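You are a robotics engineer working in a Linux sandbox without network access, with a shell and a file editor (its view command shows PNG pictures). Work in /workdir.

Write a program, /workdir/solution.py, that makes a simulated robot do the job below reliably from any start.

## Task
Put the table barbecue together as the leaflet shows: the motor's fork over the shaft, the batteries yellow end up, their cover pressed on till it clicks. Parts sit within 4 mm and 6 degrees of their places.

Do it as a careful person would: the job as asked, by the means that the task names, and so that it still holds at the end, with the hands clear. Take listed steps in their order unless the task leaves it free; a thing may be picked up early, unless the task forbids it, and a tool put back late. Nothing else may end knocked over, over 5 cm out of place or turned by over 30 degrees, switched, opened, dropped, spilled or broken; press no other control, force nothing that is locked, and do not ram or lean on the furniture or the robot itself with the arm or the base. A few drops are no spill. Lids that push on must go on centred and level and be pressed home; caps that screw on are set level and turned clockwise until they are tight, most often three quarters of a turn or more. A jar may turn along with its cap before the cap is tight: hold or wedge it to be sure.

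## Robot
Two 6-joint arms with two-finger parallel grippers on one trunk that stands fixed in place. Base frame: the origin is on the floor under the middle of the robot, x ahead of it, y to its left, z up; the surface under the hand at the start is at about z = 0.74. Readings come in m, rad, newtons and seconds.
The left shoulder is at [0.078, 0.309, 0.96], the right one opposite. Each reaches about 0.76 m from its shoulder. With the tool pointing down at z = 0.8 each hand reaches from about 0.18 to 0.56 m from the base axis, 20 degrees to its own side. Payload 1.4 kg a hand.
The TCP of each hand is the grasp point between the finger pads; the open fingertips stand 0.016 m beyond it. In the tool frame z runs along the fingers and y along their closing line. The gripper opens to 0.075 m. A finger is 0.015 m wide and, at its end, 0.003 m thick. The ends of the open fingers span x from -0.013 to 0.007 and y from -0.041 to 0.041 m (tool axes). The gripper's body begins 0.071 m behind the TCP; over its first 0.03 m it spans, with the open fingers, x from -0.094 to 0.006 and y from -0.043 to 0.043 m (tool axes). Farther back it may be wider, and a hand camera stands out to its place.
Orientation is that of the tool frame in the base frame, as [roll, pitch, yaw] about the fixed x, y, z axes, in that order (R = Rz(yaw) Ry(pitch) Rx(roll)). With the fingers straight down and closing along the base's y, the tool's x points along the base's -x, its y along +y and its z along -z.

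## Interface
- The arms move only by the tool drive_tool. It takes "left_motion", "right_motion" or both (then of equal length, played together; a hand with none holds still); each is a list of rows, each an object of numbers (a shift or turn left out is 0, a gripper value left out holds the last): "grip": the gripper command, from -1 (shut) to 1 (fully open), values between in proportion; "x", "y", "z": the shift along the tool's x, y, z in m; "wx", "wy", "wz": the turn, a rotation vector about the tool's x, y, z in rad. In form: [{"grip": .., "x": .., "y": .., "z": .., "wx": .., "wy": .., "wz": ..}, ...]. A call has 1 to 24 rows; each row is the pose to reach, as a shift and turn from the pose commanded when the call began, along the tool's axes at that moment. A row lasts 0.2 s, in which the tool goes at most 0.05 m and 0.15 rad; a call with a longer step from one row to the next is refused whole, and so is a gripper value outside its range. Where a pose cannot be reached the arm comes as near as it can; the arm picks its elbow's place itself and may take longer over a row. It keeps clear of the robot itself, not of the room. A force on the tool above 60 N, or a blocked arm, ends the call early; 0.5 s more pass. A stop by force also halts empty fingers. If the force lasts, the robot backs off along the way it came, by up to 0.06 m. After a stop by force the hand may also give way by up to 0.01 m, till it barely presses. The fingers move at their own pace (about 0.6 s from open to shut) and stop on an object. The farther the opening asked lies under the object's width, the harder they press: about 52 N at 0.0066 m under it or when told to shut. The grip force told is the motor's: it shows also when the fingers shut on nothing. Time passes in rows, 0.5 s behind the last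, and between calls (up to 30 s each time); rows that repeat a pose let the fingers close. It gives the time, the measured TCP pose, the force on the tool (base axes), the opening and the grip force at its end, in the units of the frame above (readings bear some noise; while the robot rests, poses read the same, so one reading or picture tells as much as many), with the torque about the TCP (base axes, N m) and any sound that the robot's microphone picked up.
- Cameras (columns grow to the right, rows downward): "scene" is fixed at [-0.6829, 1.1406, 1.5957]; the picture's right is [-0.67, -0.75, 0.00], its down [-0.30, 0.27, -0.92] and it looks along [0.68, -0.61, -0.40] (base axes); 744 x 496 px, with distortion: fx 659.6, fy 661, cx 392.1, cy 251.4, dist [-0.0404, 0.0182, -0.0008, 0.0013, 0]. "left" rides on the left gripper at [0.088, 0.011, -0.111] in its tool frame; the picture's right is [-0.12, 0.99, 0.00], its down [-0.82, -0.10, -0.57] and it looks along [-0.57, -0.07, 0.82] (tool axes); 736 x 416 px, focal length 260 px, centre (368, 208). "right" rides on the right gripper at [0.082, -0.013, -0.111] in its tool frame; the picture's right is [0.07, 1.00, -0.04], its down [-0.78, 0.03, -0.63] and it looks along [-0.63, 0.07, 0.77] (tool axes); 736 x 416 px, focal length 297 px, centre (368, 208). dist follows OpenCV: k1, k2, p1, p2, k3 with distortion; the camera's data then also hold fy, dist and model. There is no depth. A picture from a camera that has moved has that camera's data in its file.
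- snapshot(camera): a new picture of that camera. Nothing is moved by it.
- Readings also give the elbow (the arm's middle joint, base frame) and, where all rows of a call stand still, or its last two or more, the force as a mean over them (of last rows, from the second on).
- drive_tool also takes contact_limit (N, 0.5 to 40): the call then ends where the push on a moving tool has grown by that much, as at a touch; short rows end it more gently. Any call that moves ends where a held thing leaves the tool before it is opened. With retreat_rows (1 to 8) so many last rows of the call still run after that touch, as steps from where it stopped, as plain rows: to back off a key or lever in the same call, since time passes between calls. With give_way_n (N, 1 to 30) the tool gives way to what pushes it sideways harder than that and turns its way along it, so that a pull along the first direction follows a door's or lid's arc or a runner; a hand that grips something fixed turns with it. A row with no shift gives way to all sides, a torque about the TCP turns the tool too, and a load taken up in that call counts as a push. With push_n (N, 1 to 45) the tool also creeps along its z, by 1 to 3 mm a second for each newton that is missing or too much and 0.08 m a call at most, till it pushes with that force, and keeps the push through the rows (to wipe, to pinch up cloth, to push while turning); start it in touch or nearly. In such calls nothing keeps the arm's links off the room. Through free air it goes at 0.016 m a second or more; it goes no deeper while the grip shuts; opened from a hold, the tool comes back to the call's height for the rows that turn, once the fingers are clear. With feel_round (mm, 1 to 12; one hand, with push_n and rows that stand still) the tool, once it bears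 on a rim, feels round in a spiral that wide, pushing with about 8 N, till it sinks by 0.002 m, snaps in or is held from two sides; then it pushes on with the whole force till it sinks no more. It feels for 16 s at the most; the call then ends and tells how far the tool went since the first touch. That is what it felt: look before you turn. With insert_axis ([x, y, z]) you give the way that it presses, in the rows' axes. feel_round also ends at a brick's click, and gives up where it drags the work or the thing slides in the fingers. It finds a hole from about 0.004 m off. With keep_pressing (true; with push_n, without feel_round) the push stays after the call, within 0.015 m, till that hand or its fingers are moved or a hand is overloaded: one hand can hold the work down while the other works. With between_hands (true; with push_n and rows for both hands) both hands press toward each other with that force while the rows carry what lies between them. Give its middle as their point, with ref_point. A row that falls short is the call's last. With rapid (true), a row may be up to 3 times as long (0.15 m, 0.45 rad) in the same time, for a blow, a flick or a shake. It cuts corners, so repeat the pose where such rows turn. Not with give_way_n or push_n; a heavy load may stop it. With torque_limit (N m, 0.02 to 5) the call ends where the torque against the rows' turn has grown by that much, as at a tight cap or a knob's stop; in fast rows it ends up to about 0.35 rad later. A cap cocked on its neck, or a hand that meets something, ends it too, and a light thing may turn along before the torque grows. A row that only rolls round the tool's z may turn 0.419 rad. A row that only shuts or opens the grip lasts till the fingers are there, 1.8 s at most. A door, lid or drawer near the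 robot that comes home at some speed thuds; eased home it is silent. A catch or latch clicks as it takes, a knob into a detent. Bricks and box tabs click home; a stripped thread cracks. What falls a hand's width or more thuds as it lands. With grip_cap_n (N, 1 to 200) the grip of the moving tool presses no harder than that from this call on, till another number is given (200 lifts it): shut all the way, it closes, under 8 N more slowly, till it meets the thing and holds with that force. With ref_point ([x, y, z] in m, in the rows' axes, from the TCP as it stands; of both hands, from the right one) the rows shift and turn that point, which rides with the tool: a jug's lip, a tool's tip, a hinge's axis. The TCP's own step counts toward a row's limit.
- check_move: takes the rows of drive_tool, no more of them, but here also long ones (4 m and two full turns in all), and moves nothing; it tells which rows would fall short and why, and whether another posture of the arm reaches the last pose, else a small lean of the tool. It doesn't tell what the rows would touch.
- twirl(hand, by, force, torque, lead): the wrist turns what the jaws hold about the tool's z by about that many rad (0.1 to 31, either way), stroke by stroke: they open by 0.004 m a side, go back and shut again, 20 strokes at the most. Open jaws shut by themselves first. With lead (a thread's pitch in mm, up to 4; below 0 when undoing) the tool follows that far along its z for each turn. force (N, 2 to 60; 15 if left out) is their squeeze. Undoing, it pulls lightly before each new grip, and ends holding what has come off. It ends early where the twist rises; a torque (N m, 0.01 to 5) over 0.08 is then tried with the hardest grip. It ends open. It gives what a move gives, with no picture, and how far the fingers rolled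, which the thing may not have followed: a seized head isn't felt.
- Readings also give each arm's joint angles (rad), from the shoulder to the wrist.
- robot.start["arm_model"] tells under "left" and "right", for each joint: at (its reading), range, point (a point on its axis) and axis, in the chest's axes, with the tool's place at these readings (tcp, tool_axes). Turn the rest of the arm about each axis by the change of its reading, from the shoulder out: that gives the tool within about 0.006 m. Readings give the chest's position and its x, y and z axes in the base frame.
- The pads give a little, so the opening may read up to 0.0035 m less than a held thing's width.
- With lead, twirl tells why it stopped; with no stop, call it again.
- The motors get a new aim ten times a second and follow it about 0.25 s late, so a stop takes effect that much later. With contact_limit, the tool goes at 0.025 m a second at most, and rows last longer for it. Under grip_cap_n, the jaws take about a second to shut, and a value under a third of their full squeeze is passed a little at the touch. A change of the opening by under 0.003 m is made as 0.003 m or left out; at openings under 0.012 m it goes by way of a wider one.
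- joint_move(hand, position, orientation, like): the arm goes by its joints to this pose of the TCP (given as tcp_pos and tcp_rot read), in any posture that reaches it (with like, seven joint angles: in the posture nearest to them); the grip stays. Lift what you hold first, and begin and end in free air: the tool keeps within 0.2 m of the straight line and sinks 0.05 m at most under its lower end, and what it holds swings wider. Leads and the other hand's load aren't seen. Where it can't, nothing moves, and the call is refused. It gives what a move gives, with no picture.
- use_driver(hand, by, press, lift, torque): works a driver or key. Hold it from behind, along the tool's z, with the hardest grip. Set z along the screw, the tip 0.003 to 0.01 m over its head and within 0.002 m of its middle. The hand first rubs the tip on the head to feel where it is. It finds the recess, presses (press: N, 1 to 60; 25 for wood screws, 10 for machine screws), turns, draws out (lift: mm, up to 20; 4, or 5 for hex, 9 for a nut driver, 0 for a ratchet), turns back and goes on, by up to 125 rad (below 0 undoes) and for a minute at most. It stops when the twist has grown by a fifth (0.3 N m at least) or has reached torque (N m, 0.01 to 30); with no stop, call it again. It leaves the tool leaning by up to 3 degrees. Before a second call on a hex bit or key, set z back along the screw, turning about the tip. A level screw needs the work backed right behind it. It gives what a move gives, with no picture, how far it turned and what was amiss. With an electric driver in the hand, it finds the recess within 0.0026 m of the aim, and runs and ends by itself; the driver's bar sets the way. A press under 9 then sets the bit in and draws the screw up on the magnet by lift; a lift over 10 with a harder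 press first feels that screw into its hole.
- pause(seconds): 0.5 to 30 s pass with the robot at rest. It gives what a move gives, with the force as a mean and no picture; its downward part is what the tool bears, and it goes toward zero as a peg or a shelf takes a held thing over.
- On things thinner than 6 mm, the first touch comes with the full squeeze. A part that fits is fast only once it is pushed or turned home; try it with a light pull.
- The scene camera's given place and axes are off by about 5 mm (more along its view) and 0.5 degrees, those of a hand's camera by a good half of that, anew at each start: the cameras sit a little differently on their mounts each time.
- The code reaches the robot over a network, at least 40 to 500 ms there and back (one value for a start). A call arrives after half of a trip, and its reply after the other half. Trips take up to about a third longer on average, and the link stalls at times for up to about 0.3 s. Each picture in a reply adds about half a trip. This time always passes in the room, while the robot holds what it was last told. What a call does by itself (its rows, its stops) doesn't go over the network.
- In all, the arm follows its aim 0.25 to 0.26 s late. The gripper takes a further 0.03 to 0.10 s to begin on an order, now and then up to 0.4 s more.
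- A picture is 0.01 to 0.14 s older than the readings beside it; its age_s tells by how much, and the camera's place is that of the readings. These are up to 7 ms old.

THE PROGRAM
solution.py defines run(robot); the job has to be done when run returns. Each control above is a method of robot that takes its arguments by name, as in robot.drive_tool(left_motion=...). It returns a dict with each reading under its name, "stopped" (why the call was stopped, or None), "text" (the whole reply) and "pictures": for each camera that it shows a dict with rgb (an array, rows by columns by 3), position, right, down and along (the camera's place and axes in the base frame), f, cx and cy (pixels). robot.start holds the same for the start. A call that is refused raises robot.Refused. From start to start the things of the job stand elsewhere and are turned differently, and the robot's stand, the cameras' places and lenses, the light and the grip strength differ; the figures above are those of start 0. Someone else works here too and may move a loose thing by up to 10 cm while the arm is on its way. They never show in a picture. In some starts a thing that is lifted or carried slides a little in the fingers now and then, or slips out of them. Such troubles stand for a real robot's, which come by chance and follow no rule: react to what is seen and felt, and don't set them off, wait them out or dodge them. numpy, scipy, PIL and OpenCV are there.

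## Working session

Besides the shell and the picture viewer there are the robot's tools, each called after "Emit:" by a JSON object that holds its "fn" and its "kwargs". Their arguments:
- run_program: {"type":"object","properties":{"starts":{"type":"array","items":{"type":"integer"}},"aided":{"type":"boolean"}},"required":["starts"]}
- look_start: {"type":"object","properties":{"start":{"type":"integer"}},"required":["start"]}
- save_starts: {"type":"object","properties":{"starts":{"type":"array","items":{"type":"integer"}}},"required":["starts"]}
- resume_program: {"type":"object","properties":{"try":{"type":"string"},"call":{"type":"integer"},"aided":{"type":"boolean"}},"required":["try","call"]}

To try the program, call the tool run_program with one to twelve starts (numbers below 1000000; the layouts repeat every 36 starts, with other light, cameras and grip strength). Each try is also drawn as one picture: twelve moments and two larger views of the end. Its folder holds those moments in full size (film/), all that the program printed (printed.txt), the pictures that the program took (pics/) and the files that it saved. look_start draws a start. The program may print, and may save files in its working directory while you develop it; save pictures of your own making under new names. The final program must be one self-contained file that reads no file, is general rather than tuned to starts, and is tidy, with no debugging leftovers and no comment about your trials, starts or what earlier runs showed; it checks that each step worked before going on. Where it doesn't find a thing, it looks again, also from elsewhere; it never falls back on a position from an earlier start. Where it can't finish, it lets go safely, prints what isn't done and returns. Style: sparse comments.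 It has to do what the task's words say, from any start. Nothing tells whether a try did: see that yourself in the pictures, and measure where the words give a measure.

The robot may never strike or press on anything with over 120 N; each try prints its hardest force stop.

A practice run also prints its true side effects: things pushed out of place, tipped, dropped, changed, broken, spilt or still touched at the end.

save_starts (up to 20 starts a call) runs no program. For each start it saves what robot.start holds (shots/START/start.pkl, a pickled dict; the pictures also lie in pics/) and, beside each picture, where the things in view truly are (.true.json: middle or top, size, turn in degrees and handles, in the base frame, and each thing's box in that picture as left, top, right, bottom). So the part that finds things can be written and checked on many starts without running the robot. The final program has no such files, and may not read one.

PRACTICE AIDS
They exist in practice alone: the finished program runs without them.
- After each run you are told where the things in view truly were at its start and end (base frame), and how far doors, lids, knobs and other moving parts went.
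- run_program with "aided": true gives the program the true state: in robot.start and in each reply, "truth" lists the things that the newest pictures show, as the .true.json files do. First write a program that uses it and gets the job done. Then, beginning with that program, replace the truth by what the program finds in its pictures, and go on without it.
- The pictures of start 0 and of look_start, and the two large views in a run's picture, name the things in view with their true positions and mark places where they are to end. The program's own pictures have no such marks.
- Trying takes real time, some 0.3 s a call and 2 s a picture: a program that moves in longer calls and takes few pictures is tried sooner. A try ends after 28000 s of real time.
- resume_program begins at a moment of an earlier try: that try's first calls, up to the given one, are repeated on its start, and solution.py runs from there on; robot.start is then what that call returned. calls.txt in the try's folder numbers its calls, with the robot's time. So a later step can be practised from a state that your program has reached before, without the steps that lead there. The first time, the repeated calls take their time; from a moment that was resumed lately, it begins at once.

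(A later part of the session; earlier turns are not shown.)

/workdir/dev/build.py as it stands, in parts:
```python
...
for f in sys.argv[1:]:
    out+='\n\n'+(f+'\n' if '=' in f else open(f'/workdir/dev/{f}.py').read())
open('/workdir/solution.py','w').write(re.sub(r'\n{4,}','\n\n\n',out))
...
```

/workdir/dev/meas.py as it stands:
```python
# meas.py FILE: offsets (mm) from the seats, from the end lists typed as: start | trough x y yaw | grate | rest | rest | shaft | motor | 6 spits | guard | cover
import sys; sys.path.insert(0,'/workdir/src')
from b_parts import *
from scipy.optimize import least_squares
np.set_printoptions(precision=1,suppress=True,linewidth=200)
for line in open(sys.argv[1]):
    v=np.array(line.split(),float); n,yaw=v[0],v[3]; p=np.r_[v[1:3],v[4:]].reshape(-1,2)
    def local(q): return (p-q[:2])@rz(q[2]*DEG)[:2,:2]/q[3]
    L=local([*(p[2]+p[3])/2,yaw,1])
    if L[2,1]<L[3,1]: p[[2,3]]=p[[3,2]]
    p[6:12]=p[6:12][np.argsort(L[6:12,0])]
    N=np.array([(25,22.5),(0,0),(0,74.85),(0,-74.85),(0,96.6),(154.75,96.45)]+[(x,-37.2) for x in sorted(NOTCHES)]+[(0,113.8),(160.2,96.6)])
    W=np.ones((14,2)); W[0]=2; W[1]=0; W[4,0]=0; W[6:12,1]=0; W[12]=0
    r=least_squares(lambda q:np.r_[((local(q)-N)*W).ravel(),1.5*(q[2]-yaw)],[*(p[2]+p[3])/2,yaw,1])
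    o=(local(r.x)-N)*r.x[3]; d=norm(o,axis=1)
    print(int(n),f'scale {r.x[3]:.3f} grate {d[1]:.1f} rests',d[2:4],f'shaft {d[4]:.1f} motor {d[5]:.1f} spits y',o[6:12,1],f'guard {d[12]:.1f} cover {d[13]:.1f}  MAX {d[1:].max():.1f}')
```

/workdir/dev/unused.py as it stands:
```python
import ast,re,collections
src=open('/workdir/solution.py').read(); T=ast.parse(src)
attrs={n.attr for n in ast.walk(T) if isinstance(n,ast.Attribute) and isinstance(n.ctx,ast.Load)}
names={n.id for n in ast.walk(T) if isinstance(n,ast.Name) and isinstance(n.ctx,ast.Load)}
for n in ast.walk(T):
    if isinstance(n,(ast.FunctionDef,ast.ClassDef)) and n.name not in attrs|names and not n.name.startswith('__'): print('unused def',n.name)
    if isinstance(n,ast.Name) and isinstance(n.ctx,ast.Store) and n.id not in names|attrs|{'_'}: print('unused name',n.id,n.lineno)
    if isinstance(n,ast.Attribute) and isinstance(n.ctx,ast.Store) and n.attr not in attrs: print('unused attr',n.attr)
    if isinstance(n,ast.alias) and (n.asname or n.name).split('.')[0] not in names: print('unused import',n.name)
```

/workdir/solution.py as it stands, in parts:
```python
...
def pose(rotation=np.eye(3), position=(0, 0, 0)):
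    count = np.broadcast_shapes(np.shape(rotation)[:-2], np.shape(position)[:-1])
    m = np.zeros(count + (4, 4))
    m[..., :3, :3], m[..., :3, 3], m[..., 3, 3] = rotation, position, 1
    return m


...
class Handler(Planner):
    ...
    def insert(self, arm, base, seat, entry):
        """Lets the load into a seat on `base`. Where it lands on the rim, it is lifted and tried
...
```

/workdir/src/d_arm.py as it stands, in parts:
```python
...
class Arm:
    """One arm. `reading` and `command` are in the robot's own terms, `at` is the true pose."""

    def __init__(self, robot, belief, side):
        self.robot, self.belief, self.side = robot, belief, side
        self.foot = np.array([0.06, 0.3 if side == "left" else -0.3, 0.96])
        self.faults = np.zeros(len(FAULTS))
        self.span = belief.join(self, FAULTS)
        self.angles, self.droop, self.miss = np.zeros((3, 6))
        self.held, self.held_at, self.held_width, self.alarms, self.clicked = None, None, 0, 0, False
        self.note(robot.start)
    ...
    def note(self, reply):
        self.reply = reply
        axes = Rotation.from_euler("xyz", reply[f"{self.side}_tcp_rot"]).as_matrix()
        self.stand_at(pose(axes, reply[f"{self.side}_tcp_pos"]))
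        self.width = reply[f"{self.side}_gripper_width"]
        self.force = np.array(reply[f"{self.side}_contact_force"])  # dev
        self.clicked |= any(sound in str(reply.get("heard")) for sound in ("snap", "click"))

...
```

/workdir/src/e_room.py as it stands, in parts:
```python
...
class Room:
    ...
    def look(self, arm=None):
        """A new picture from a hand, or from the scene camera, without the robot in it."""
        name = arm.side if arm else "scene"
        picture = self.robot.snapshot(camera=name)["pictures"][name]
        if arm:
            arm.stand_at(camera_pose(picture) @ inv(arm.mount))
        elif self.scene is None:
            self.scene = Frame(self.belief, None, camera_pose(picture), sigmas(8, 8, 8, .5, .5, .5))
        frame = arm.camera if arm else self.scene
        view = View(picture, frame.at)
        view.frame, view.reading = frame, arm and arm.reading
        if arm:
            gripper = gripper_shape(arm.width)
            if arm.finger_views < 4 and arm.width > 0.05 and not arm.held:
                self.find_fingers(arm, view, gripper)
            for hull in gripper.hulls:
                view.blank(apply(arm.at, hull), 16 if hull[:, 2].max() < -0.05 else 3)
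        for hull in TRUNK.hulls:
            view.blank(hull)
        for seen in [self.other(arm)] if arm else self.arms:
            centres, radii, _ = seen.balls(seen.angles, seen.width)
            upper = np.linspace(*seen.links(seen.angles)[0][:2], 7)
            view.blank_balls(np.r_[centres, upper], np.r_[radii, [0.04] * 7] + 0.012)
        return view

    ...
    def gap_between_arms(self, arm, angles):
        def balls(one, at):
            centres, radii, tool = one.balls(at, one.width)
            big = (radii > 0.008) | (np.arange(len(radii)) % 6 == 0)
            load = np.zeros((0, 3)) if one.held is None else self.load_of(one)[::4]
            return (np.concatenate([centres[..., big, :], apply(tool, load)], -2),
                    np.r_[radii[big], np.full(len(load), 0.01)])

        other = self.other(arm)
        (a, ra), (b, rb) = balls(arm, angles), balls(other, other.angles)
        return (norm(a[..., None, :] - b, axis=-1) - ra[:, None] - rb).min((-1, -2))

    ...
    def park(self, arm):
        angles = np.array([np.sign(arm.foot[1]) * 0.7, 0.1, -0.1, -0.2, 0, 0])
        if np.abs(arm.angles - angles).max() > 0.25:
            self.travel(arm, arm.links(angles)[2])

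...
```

```bash
cd /workdir && sed -i 's/seen\.angles/seen.posture/; s/other\.angles/other.posture/; s/arm\.angles - angles/arm.posture - angles/' src/e_room.py && cat > /tmp/e.py <<'E'
import sys; sys.path.insert(0,'/workdir/dev'); from ed import sub
sub('src/d_arm.py','''        self.width = reply[f"{self.side}_gripper_width"]''','''        self.posture, self.width = self.angles, reply[f"{self.side}_gripper_width"]''',
'''`at` is the true pose."""''','''`at` is the true pose.
    The reading is set back while an earlier picture is studied; `posture` is always the present one."""''')
E
python /tmp/e.py; python dev/build.py && python -m py_compile solution.py && python dev/unused.py; grep -n "posture" solution.py | cut -c1-140; cp solution.py /tmp/final_v3.py
cat > dev/ends.txt <<'E'
308 385 -203 -90 362 -179 435 -179 290 -180 455 -180 457 -327 326 -86 327 -124 327 -160 327 -199 327 -236 327 -273 472 -178 458 -333
309 345 32 -171 365 58 355 131 378 -15 383 -36 230 -60 455 109 417 104 380 97 341 90 305 85 267 79 384 -52 225 -61
310 402 -107 -108 388 -77 319 -55 459 -99 478 -105 434 -249 381 24 371 -13 359 -48 348 -84 338 -120 326 -155 495 -110 432 -254
311 354 73 -162 371 102 346 174 393 31 401 11 254 -39 450 169 413 156 376 144 340 132 303 120 266 108 407 -6 249 -41
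314 410 -143 -105 396 -113 465 -131 326 -94 486 -137 447 -282 385 -13 377 -51 366 -85 356 -121 346 -158 337 -193 503 -141 446 -287
E
python dev/meas.py dev/ends.txt
```

```text
2661 lines
unused def run
881:    The reading is set back while an earlier picture is studied; `posture` is always the present one."""
1005:        self.posture, self.width = self.angles, reply[f"{self.side}_gripper_width"]
1147:            centres, radii, _ = seen.balls(seen.posture, seen.width)
1148:            upper = np.linspace(*seen.links(seen.posture)[0][:2], 7)
1336:        """For each posture, the least gap between the arm with its load and everything else."""
1364:        (a, ra), (b, rb) = balls(arm, angles), balls(other, other.posture)
1448:        if np.abs(arm.posture - angles).max() > 0.25:
308 scale 0.966 grate 0.7 rests [0.6 0.3] shaft 2.1 motor 0.8 spits y [ 0.3  0.9  0.5  0.1 -0.3 -0.7] guard 0.6 cover 0.4  MAX 2.1
309 scale 0.988 grate 1.3 rests [0.3 0.1] shaft 1.9 motor 0.0 spits y [ 0.  -0.9  0.2  1.1  0.5  0.5] guard 1.2 cover 0.3  MAX 1.9
310 scale 0.974 grate 0.7 rests [0.8 0.2] shaft 0.5 motor 0.7 spits y [-1.3  0.3 -0.7 -0.5  0.7 -0.3] guard 0.5 cover 0.2  MAX 1.3
311 scale 1.004 grate 0.9 rests [1.2 0.4] shaft 0.5 motor 0.2 spits y [-0.3  0.2 -0.2 -0.3 -0.8 -1.2] guard 0.4 cover 0.3  MAX 1.3
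314 scale 0.968 grate 0.5 rests [1.1 0.5] shaft 0.4 motor 0.2 spits y [-0.2  1.9  0.2 -0.1 -0.2  0.2] guard 1.3 cover 0.5  MAX 2.1
```

Emit:
{"fn": "run_program", "kwargs": {"starts": [348,351,316,317,318,319,320,321]}}

```text
start 348: the program ran to its end; ended at 1080 s after 670 calls; force stops 0; side effects: none; picture: runs/045_start348/film.png
truly, at the start (base frame, m): barbecue trough middle [0.443, 0.097, 0.819], turned -83.0 degrees; charcoal grate middle [0.23, 0.134, 0.763], turned -82.0 degrees; notched spit rest middle [0.325, -0.168, 0.772], turned 7.0 degrees; notched spit rest middle [0.32, -0.125, 0.772], turned 7.0 degrees; brass worm shaft middle [0.366, -0.238, 0.757], turned -173.0 degrees; red spit motor middle [0.29, -0.049, 0.768], turned 140.0 degrees; blue battery middle [0.509, -0.302, 0.759], turned -8.0 degrees; blue battery middle [0.671, 0.036, 0.759], turned 133.0 degrees; cogged spit middle [0.226, 0.55, 0.759], turned -78.0 degrees; cogged spit middle [0.235, 0.504, 0.759], turned -78.0 degrees; cogged spit middle [0.245, 0.457, 0.759], turned -78.0 degrees; cogged spit middle [0.254, 0.411, 0.759], turned -79.0 degrees; cogged spit middle [0.264, 0.363, 0.759], turned -78.0 degrees; cogged spit middle [0.273, 0.316, 0.759], turned -78.0 degrees; red cog guard middle [0.376, -0.416, 0.747], turned -89.0 degrees; battery cover middle [0.683, -0.081, 0.749], turned -49.0 degrees
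truly, at the end (base frame, m): barbecue trough middle [0.344, 0.149, 0.819], turned -167.0 degrees; charcoal grate middle [0.364, 0.177, 0.813], turned -167.0 degrees; notched spit rest middle [0.347, 0.253, 0.854], turned -167.0 degrees; notched spit rest middle [0.382, 0.103, 0.854], turned 13.0 degrees; brass worm shaft middle [0.388, 0.081, 0.85], turned -167.0 degrees; red spit motor middle [0.231, 0.043, 0.843], turned -167.0 degrees; cogged spit middle [0.452, 0.238, 0.873], turned -167.0 degrees; cogged spit middle [0.414, 0.229, 0.873], turned -167.0 degrees; cogged spit middle [0.375, 0.221, 0.873], turned -167.0 degrees; cogged spit middle [0.335, 0.212, 0.873], turned -167.0 degrees; cogged spit middle [0.298, 0.202, 0.873], turned -167.0 degrees; cogged spit middle [0.259, 0.193, 0.873], turned -167.0 degrees; red cog guard middle [0.391, 0.063, 0.904], turned 13.0 degrees; battery cover middle [0.226, 0.042, 0.885], turned 14.0 degrees; spit rack middle [0.288, 0.441, 0.748], turned -78.0 degrees; leaflet middle [0.564, 0.531, 0.864], turned -88.0 degrees
The barbecue is put together.

start 351: the program ran to its end; ended at 1342 s after 680 calls; force stops 0; side effects: none; picture: runs/045_start351/film.png
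truly, at the start (base frame, m): barbecue trough middle [0.468, 0.145, 0.829], turned -88.0 degrees; charcoal grate middle [0.276, 0.157, 0.776], turned -88.0 degrees; notched spit rest middle [0.419, -0.16, 0.785], turned -2.0 degrees; notched spit rest middle [0.42, -0.121, 0.785], turned -2.0 degrees; brass worm shaft middle [0.349, -0.235, 0.77], turned -177.0 degrees; red spit motor middle [0.34, -0.005, 0.781], turned -20.0 degrees; blue battery middle [0.472, -0.351, 0.773], turned 179.0 degrees; blue battery middle [0.62, 0.219, 0.773], turned -142.0 degrees; cogged spit middle [0.333, 0.587, 0.772], turned -85.0 degrees; cogged spit middle [0.337, 0.541, 0.772], turned -85.0 degrees; cogged spit middle [0.341, 0.497, 0.772], turned -85.0 degrees; cogged spit middle [0.345, 0.451, 0.772], turned -85.0 degrees; cogged spit middle [0.349, 0.406, 0.772], turned -85.0 degrees; cogged spit middle [0.353, 0.36, 0.772], turned -85.0 degrees; red cog guard middle [0.789, -0.221, 0.761], turned 11.0 degrees; battery cover middle [0.748, 0.085, 0.763], turned -23.0 degrees
truly, at the end (base frame, m): barbecue trough middle [0.351, 0.054, 0.829], turned -160.0 degrees; charcoal grate middle [0.367, 0.083, 0.824], turned -160.0 degrees; notched spit rest middle [0.392, 0.014, 0.862], turned 20.0 degrees; notched spit rest middle [0.341, 0.152, 0.862], turned 20.0 degrees; brass worm shaft middle [0.399, -0.006, 0.858], turned -160.0 degrees; red spit motor middle [0.256, -0.059, 0.852], turned -160.0 degrees; cogged spit middle [0.443, 0.149, 0.88], turned -160.0 degrees; cogged spit middle [0.408, 0.136, 0.88], turned -160.0 degrees; cogged spit middle [0.372, 0.124, 0.88], turned -160.0 degrees; cogged spit middle [0.336, 0.112, 0.88], turned -160.0 degrees; cogged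 spit middle [0.301, 0.098, 0.88], turned -160.0 degrees; cogged spit middle [0.265, 0.085, 0.88], turned -160.0 degrees; red cog guard middle [0.406, -0.022, 0.91], turned 20.0 degrees; battery cover middle [0.251, -0.061, 0.892], turned 20.0 degrees; spit rack middle [0.38, 0.477, 0.762], turned -85.0 degrees; shaft block middle [0.349, -0.234, 0.76], turned -87.0 degrees
The barbecue is put together.

start 316: the program ran to its end; ended at 1106 s after 658 calls; force stops 0; side effects: none; picture: runs/045_start316/film.png
truly, at the start (base frame, m): barbecue trough middle [0.566, -0.106, 0.835], turned -94.0 degrees; charcoal grate middle [0.371, -0.052, 0.779], turned -96.0 degrees; notched spit rest middle [0.392, -0.353, 0.788], turned -4.0 degrees; notched spit rest middle [0.395, -0.312, 0.788], turned -4.0 degrees; brass worm shaft middle [0.497, -0.42, 0.773], turned -174.0 degrees; red spit motor middle [0.312, -0.22, 0.784], turned -98.0 degrees; blue battery middle [0.351, -0.652, 0.775], turned -64.0 degrees; blue battery middle [0.386, -0.241, 0.775], turned -18.0 degrees; cogged spit middle [0.492, 0.408, 0.774], turned -100.0 degrees; cogged spit middle [0.484, 0.361, 0.774], turned -100.0 degrees; cogged spit middle [0.475, 0.313, 0.774], turned -100.0 degrees; cogged spit middle [0.467, 0.266, 0.774], turned -100.0 degrees; cogged spit middle [0.459, 0.218, 0.774], turned -100.0 degrees; cogged spit middle [0.451, 0.171, 0.774], turned -100.0 degrees; red cog guard middle [0.373, -0.499, 0.763], turned 6.0 degrees; battery cover middle [0.608, -0.335, 0.765], turned 47.0 degrees
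truly, at the end (base frame, m): barbecue trough middle [0.435, -0.05, 0.835], turned -111.0 degrees; charcoal grate middle [0.424, -0.018, 0.829], turned -112.0 degrees; notched spit rest middle [0.496, -0.044, 0.87], turned 69.0 degrees; notched spit rest middle [0.35, 0.012, 0.87], turned 69.0 degrees; brass worm shaft middle [0.514, -0.056, 0.865], turned -111.0 degrees; red spit motor middle [0.458, -0.204, 0.859], turned -111.0 degrees; cogged spit middle [0.423, 0.091, 0.888], turned -111.0 degrees; cogged spit middle [0.408, 0.054, 0.888], turned -111.0 degrees; cogged spit middle [0.394, 0.017, 0.888], turned -111.0 degrees; cogged spit middle [0.379, -0.02, 0.888], turned -111.0 degrees; cogged spit middle [0.365, -0.057, 0.888], turned -111.0 degrees; cogged spit middle [0.349, -0.094, 0.888], turned -111.0 degrees; red cog guard middle [0.533, -0.059, 0.92], turned 69.0 degrees; battery cover middle [0.456, -0.209, 0.901], turned 69.0 degrees; slotted block middle [0.394, -0.329, 0.762], turned -95.0 degrees; shaft block middle [0.497, -0.419, 0.762], turned -84.0 degrees
The barbecue is put together.

start 317: the program ran to its end; ended at 1154 s after 641 calls; force stops 0; side effects: none; picture: runs/045_start317/film.png
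truly, at the start (base frame, m): barbecue trough middle [0.593, -0.007, 0.829], turned -88.0 degrees; charcoal grate middle [0.378, 0.049, 0.776], turned -93.0 degrees; notched spit rest middle [0.433, -0.267, 0.785], turned 7.0 degrees; notched spit rest middle [0.429, -0.225, 0.785], turned 7.0 degrees; brass worm shaft middle [0.448, -0.354, 0.77], turned -179.0 degrees; red spit motor middle [0.371, -0.124, 0.781], turned 112.0 degrees; blue battery middle [0.61, -0.552, 0.772], turned -33.0 degrees; blue battery middle [0.802, -0.333, 0.772], turned -58.0 degrees; cogged spit middle [0.419, 0.468, 0.772], turned -58.0 degrees; cogged spit middle [0.442, 0.43, 0.772], turned -59.0 degrees; cogged spit middle [0.465, 0.391, 0.772], turned -59.0 degrees; cogged spit middle [0.488, 0.352, 0.772], turned -59.0 degrees; cogged spit middle [0.512, 0.314, 0.772], turned -59.0 degrees; cogged spit middle [0.535, 0.275, 0.772], turned -59.0 degrees; red cog guard middle [0.549, -0.471, 0.761], turned -174.0 degrees; battery cover middle [0.593, -0.239, 0.763], turned -177.0 degrees
truly, at the end (base frame, m): barbecue trough middle [0.429, 0.048, 0.829], turned -168.0 degrees; charcoal grate middle [0.448, 0.075, 0.823], turned -168.0 degrees; notched spit rest middle [0.433, 0.147, 0.862], turned 12.0 degrees; notched spit rest middle [0.464, 0.004, 0.862], turned 12.0 degrees; brass worm shaft middle [0.469, -0.017, 0.857], turned -168.0 degrees; red spit motor middle [0.321, -0.049, 0.851], turned -168.0 degrees; cogged spit middle [0.533, 0.131, 0.879], turned -168.0 degrees; cogged spit middle [0.496, 0.122, 0.879], turned -168.0 degrees; cogged spit middle [0.459, 0.114, 0.879], turned -168.0 degrees; cogged spit middle [0.423, 0.106, 0.879], turned -168.0 degrees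; cogged spit middle [0.387, 0.099, 0.879], turned -168.0 degrees; cogged spit middle [0.349, 0.09, 0.879], turned -168.0 degrees; red cog guard middle [0.473, -0.033, 0.909], turned -168.0 degrees; battery cover middle [0.316, -0.05, 0.891], turned 12.0 degrees; shaft block middle [0.448, -0.354, 0.76], turned -89.0 degrees; spit rack middle [0.509, 0.39, 0.762], turned -59.0 degrees
The barbecue is put together.

start 318: the program ran to its end; ended at 1194 s after 677 calls; force stops 0; side effects: none; picture: runs/045_start318/film.png
truly, at the start (base frame, m): barbecue trough middle [0.507, 0.018, 0.81], turned 9.0 degrees; charcoal grate middle [0.235, 0.0, 0.757], turned -100.0 degrees; notched spit rest middle [0.381, -0.34, 0.766], turned 3.0 degrees; notched spit rest middle [0.379, -0.299, 0.766], turned 3.0 degrees; brass worm shaft middle [0.317, -0.412, 0.752], turned 175.0 degrees; red spit motor middle [0.271, -0.182, 0.762], turned 162.0 degrees; blue battery middle [0.295, -0.569, 0.754], turned -147.0 degrees; blue battery middle [0.45, -0.479, 0.754], turned -67.0 degrees; cogged spit middle [0.286, 0.426, 0.753], turned -80.0 degrees; cogged spit middle [0.294, 0.381, 0.753], turned -80.0 degrees; cogged spit middle [0.302, 0.336, 0.753], turned -80.0 degrees; cogged spit middle [0.309, 0.291, 0.753], turned -80.0 degrees; cogged spit middle [0.317, 0.246, 0.753], turned -80.0 degrees; cogged spit middle [0.324, 0.202, 0.753], turned -80.0 degrees; red cog guard middle [0.697, -0.48, 0.742], turned 63.0 degrees; battery cover middle [0.65, -0.216, 0.744], turned -28.0 degrees
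truly, at the end (base frame, m): barbecue trough middle [0.34, 0.024, 0.81], turned -160.0 degrees; charcoal grate middle [0.356, 0.053, 0.805], turned 20.0 degrees; notched spit rest middle [0.331, 0.122, 0.843], turned 20.0 degrees; notched spit rest middle [0.381, -0.017, 0.843], turned 20.0 degrees; brass worm shaft middle [0.389, -0.036, 0.839], turned -160.0 degrees; red spit motor middle [0.246, -0.089, 0.833], turned -160.0 degrees; cogged spit middle [0.431, 0.12, 0.861], turned -160.0 degrees; cogged spit middle [0.397, 0.108, 0.861], turned -160.0 degrees; cogged spit middle [0.361, 0.094, 0.861], turned -160.0 degrees; cogged spit middle [0.325, 0.081, 0.861], turned -160.0 degrees; cogged spit middle [0.29, 0.069, 0.861], turned -160.0 degrees; cogged spit middle [0.255, 0.056, 0.861], turned -160.0 degrees; red cog guard middle [0.395, -0.051, 0.891], turned 20.0 degrees; battery cover middle [0.241, -0.09, 0.873], turned 21.0 degrees; shaft block middle [0.317, -0.412, 0.741], turned -95.0 degrees; spit rack middle [0.342, 0.32, 0.743], turned -80.0 degrees
The barbecue is put together.

start 319: the program ran to its end; ended at 1492 s after 715 calls; force stops 1, the hardest at 66 N; side effects: none; picture: runs/045_start319/film.png
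truly, at the start (base frame, m): barbecue trough middle [0.612, -0.161, 0.826], turned 11.0 degrees; charcoal grate middle [0.348, -0.11, 0.774], turned -95.0 degrees; notched spit rest middle [0.356, -0.403, 0.783], turned -4.0 degrees; notched spit rest middle [0.359, -0.363, 0.783], turned -4.0 degrees; brass worm shaft middle [0.377, -0.469, 0.769], turned 178.0 degrees; red spit motor middle [0.326, -0.276, 0.779], turned -67.0 degrees; blue battery middle [0.72, -0.52, 0.771], turned -86.0 degrees; blue battery middle [0.394, -0.659, 0.771], turned 37.0 degrees; cogged spit middle [0.433, 0.338, 0.77], turned -90.0 degrees; cogged spit middle [0.433, 0.294, 0.77], turned -90.0 degrees; cogged spit middle [0.433, 0.248, 0.77], turned -90.0 degrees; cogged spit middle [0.433, 0.204, 0.77], turned -90.0 degrees; cogged spit middle [0.433, 0.16, 0.77], turned -90.0 degrees; cogged spit middle [0.434, 0.115, 0.77], turned -90.0 degrees; red cog guard middle [0.379, -0.535, 0.759], turned 6.0 degrees; battery cover middle [0.63, -0.442, 0.761], turned 136.0 degrees
truly, at the end (base frame, m): barbecue trough middle [0.395, -0.077, 0.826], turned -98.0 degrees; charcoal grate middle [0.377, -0.049, 0.821], turned 82.0 degrees; notched spit rest middle [0.306, -0.04, 0.859], turned 82.0 degrees; notched spit rest middle [0.448, -0.059, 0.859], turned 82.0 degrees; brass worm shaft middle [0.548, -0.092, 0.754], turned -99.0 degrees; red spit motor middle [0.449, -0.21, 0.849], turned -98.0 degrees; blue battery middle [0.72, -0.52, 0.771], turned -86.0 degrees; blue battery middle [0.394, -0.659, 0.771], turned 37.0 degrees; cogged spit middle [0.433, 0.338, 0.77], turned -90.0 degrees; cogged spit middle [0.433, 0.294, 0.77], turned -90.0 degrees; cogged spit middle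 [0.433, 0.248, 0.77], turned -90.0 degrees; cogged spit middle [0.433, 0.204, 0.77], turned -90.0 degrees; cogged spit middle [0.433, 0.16, 0.77], turned -90.0 degrees; cogged spit middle [0.434, 0.115, 0.77], turned -90.0 degrees; red cog guard middle [0.379, -0.535, 0.759], turned 6.0 degrees; battery cover middle [0.63, -0.442, 0.761], turned 136.0 degrees
Stopped: the job makes no headway.
Not done: worm shaft, battery, battery, battery cover, spit, spit, spit, spit, spit, spit, cog guard, the cover's click.

start 320: the program ran to its end; ended at 1158 s after 690 calls; force stops 0; side effects: none; picture: runs/045_start320/film.png
truly, at the start (base frame, m): barbecue trough middle [0.671, 0.022, 0.813], turned -9.0 degrees; charcoal grate middle [0.359, 0.114, 0.76], turned 161.0 degrees; notched spit rest middle [0.331, -0.244, 0.768], turned -10.0 degrees; notched spit rest middle [0.339, -0.203, 0.768], turned -10.0 degrees; brass worm shaft middle [0.298, -0.31, 0.754], turned 178.0 degrees; red spit motor middle [0.373, -0.117, 0.764], turned 70.0 degrees; blue battery middle [0.536, -0.15, 0.756], turned 28.0 degrees; blue battery middle [0.278, -0.46, 0.756], turned -1.0 degrees; cogged spit middle [0.514, 0.524, 0.755], turned -95.0 degrees; cogged spit middle [0.51, 0.478, 0.755], turned -95.0 degrees; cogged spit middle [0.506, 0.432, 0.755], turned -95.0 degrees; cogged spit middle [0.502, 0.386, 0.755], turned -95.0 degrees; cogged spit middle [0.499, 0.339, 0.755], turned -95.0 degrees; cogged spit middle [0.495, 0.294, 0.755], turned -95.0 degrees; red cog guard middle [0.387, -0.379, 0.744], turned 4.0 degrees; battery cover middle [0.622, -0.232, 0.746], turned 15.0 degrees
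truly, at the end (base frame, m): barbecue trough middle [0.371, 0.016, 0.813], turned -166.0 degrees; charcoal grate middle [0.391, 0.045, 0.808], turned 14.0 degrees; notched spit rest middle [0.409, -0.029, 0.847], turned 14.0 degrees; notched spit rest middle [0.373, 0.117, 0.847], turned 14.0 degrees; brass worm shaft middle [0.414, -0.049, 0.843], turned -166.0 degrees; red spit motor middle [0.263, -0.087, 0.836], turned -166.0 degrees; cogged spit middle [0.475, 0.103, 0.865], turned -166.0 degrees; cogged spit middle [0.438, 0.094, 0.865], turned -166.0 degrees; cogged spit middle [0.4, 0.086, 0.865], turned -166.0 degrees; cogged spit middle [0.363, 0.077, 0.865], turned -167.0 degrees; cogged spit middle [0.326, 0.068, 0.865], turned -166.0 degrees; cogged spit middle [0.289, 0.057, 0.865], turned -166.0 degrees; red cog guard middle [0.419, -0.066, 0.895], turned 14.0 degrees; battery cover middle [0.258, -0.088, 0.877], turned 14.0 degrees; shaft block middle [0.298, -0.31, 0.743], turned -92.0 degrees; spit rack middle [0.542, 0.41, 0.745], turned -94.0 degrees
The barbecue is put together.

start 321: the program ran to its end; ended at 1158 s after 587 calls; force stops 0; side effects: none; picture: runs/045_start321/film.png
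truly, at the start (base frame, m): barbecue trough middle [0.52, -0.14, 0.827], turned -94.0 degrees; charcoal grate middle [0.321, -0.047, 0.775], turned -102.0 degrees; notched spit rest middle [0.34, -0.39, 0.783], turned -4.0 degrees; notched spit rest middle [0.342, -0.352, 0.783], turned -4.0 degrees; brass worm shaft middle [0.332, -0.471, 0.769], turned -13.0 degrees; red spit motor middle [0.302, -0.226, 0.78], turned -147.0 degrees; blue battery middle [0.549, -0.423, 0.771], turned -12.0 degrees; blue battery middle [0.66, -0.105, 0.771], turned -85.0 degrees; cogged spit middle [0.391, 0.347, 0.771], turned -77.0 degrees; cogged spit middle [0.401, 0.304, 0.771], turned -77.0 degrees; cogged spit middle [0.411, 0.26, 0.771], turned -77.0 degrees; cogged spit middle [0.421, 0.216, 0.771], turned -77.0 degrees; cogged spit middle [0.431, 0.172, 0.771], turned -77.0 degrees; cogged spit middle [0.441, 0.128, 0.771], turned -77.0 degrees; red cog guard middle [0.664, -0.538, 0.76], turned 9.0 degrees; battery cover middle [0.705, -0.296, 0.762], turned 76.0 degrees
truly, at the end (base frame, m): barbecue trough middle [0.391, -0.088, 0.827], turned -112.0 degrees; charcoal grate middle [0.38, -0.057, 0.822], turned -112.0 degrees; notched spit rest middle [0.448, -0.084, 0.86], turned 68.0 degrees; notched spit rest middle [0.313, -0.03, 0.86], turned 68.0 degrees; brass worm shaft middle [0.468, -0.09, 0.856], turned 68.0 degrees; red spit motor middle [0.411, -0.232, 0.85], turned -112.0 degrees; cogged spit middle [0.381, 0.043, 0.877], turned -112.0 degrees; cogged spit middle [0.367, 0.009, 0.877], turned -112.0 degrees; cogged spit middle [0.353, -0.025, 0.877], turned -112.0 degrees; cogged spit middle [0.341, -0.06, 0.877], turned -112.0 degrees; cogged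 spit middle [0.326, -0.095, 0.877], turned -112.0 degrees; cogged spit middle [0.311, -0.131, 0.877], turned -112.0 degrees; red cog guard middle [0.482, -0.099, 0.907], turned 68.0 degrees; battery cover middle [0.409, -0.236, 0.889], turned 68.0 degrees; shaft block middle [0.332, -0.47, 0.759], turned -103.0 degrees; slotted block middle [0.341, -0.371, 0.759], turned -94.0 degrees
The barbecue is put together.
```

```bash
cd /workdir; ls runs | tail -12; ls runs/045_start319; ls runs/045_start319/pics | wc -l; wc -l runs/045_start319/calls.txt; cat runs/045_start319/printed.txt | tail; wc -l src/*.py
```

```text
043_start313
043_start314
043_start315
044_start315
045_start316
045_start317
045_start318
045_start319
045_start320
045_start321
045_start348
045_start351
calls.txt
film
film.png
pics
printed.txt
solution.py
398
715 runs/045_start319/calls.txt
Stopped: the job makes no headway.
Not done: worm shaft, battery, battery, battery cover, spit, spit, spit, spit, spit, spit, cog guard, the cover's click.
   248 src/a_geom.py
   240 src/b_parts.py
   250 src/c_view.py
   349 src/d_arm.py
   394 src/e_room.py
   277 src/f_find.py
   384 src/g_plan.py
   565 src/i_job.py
  2707 total
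```

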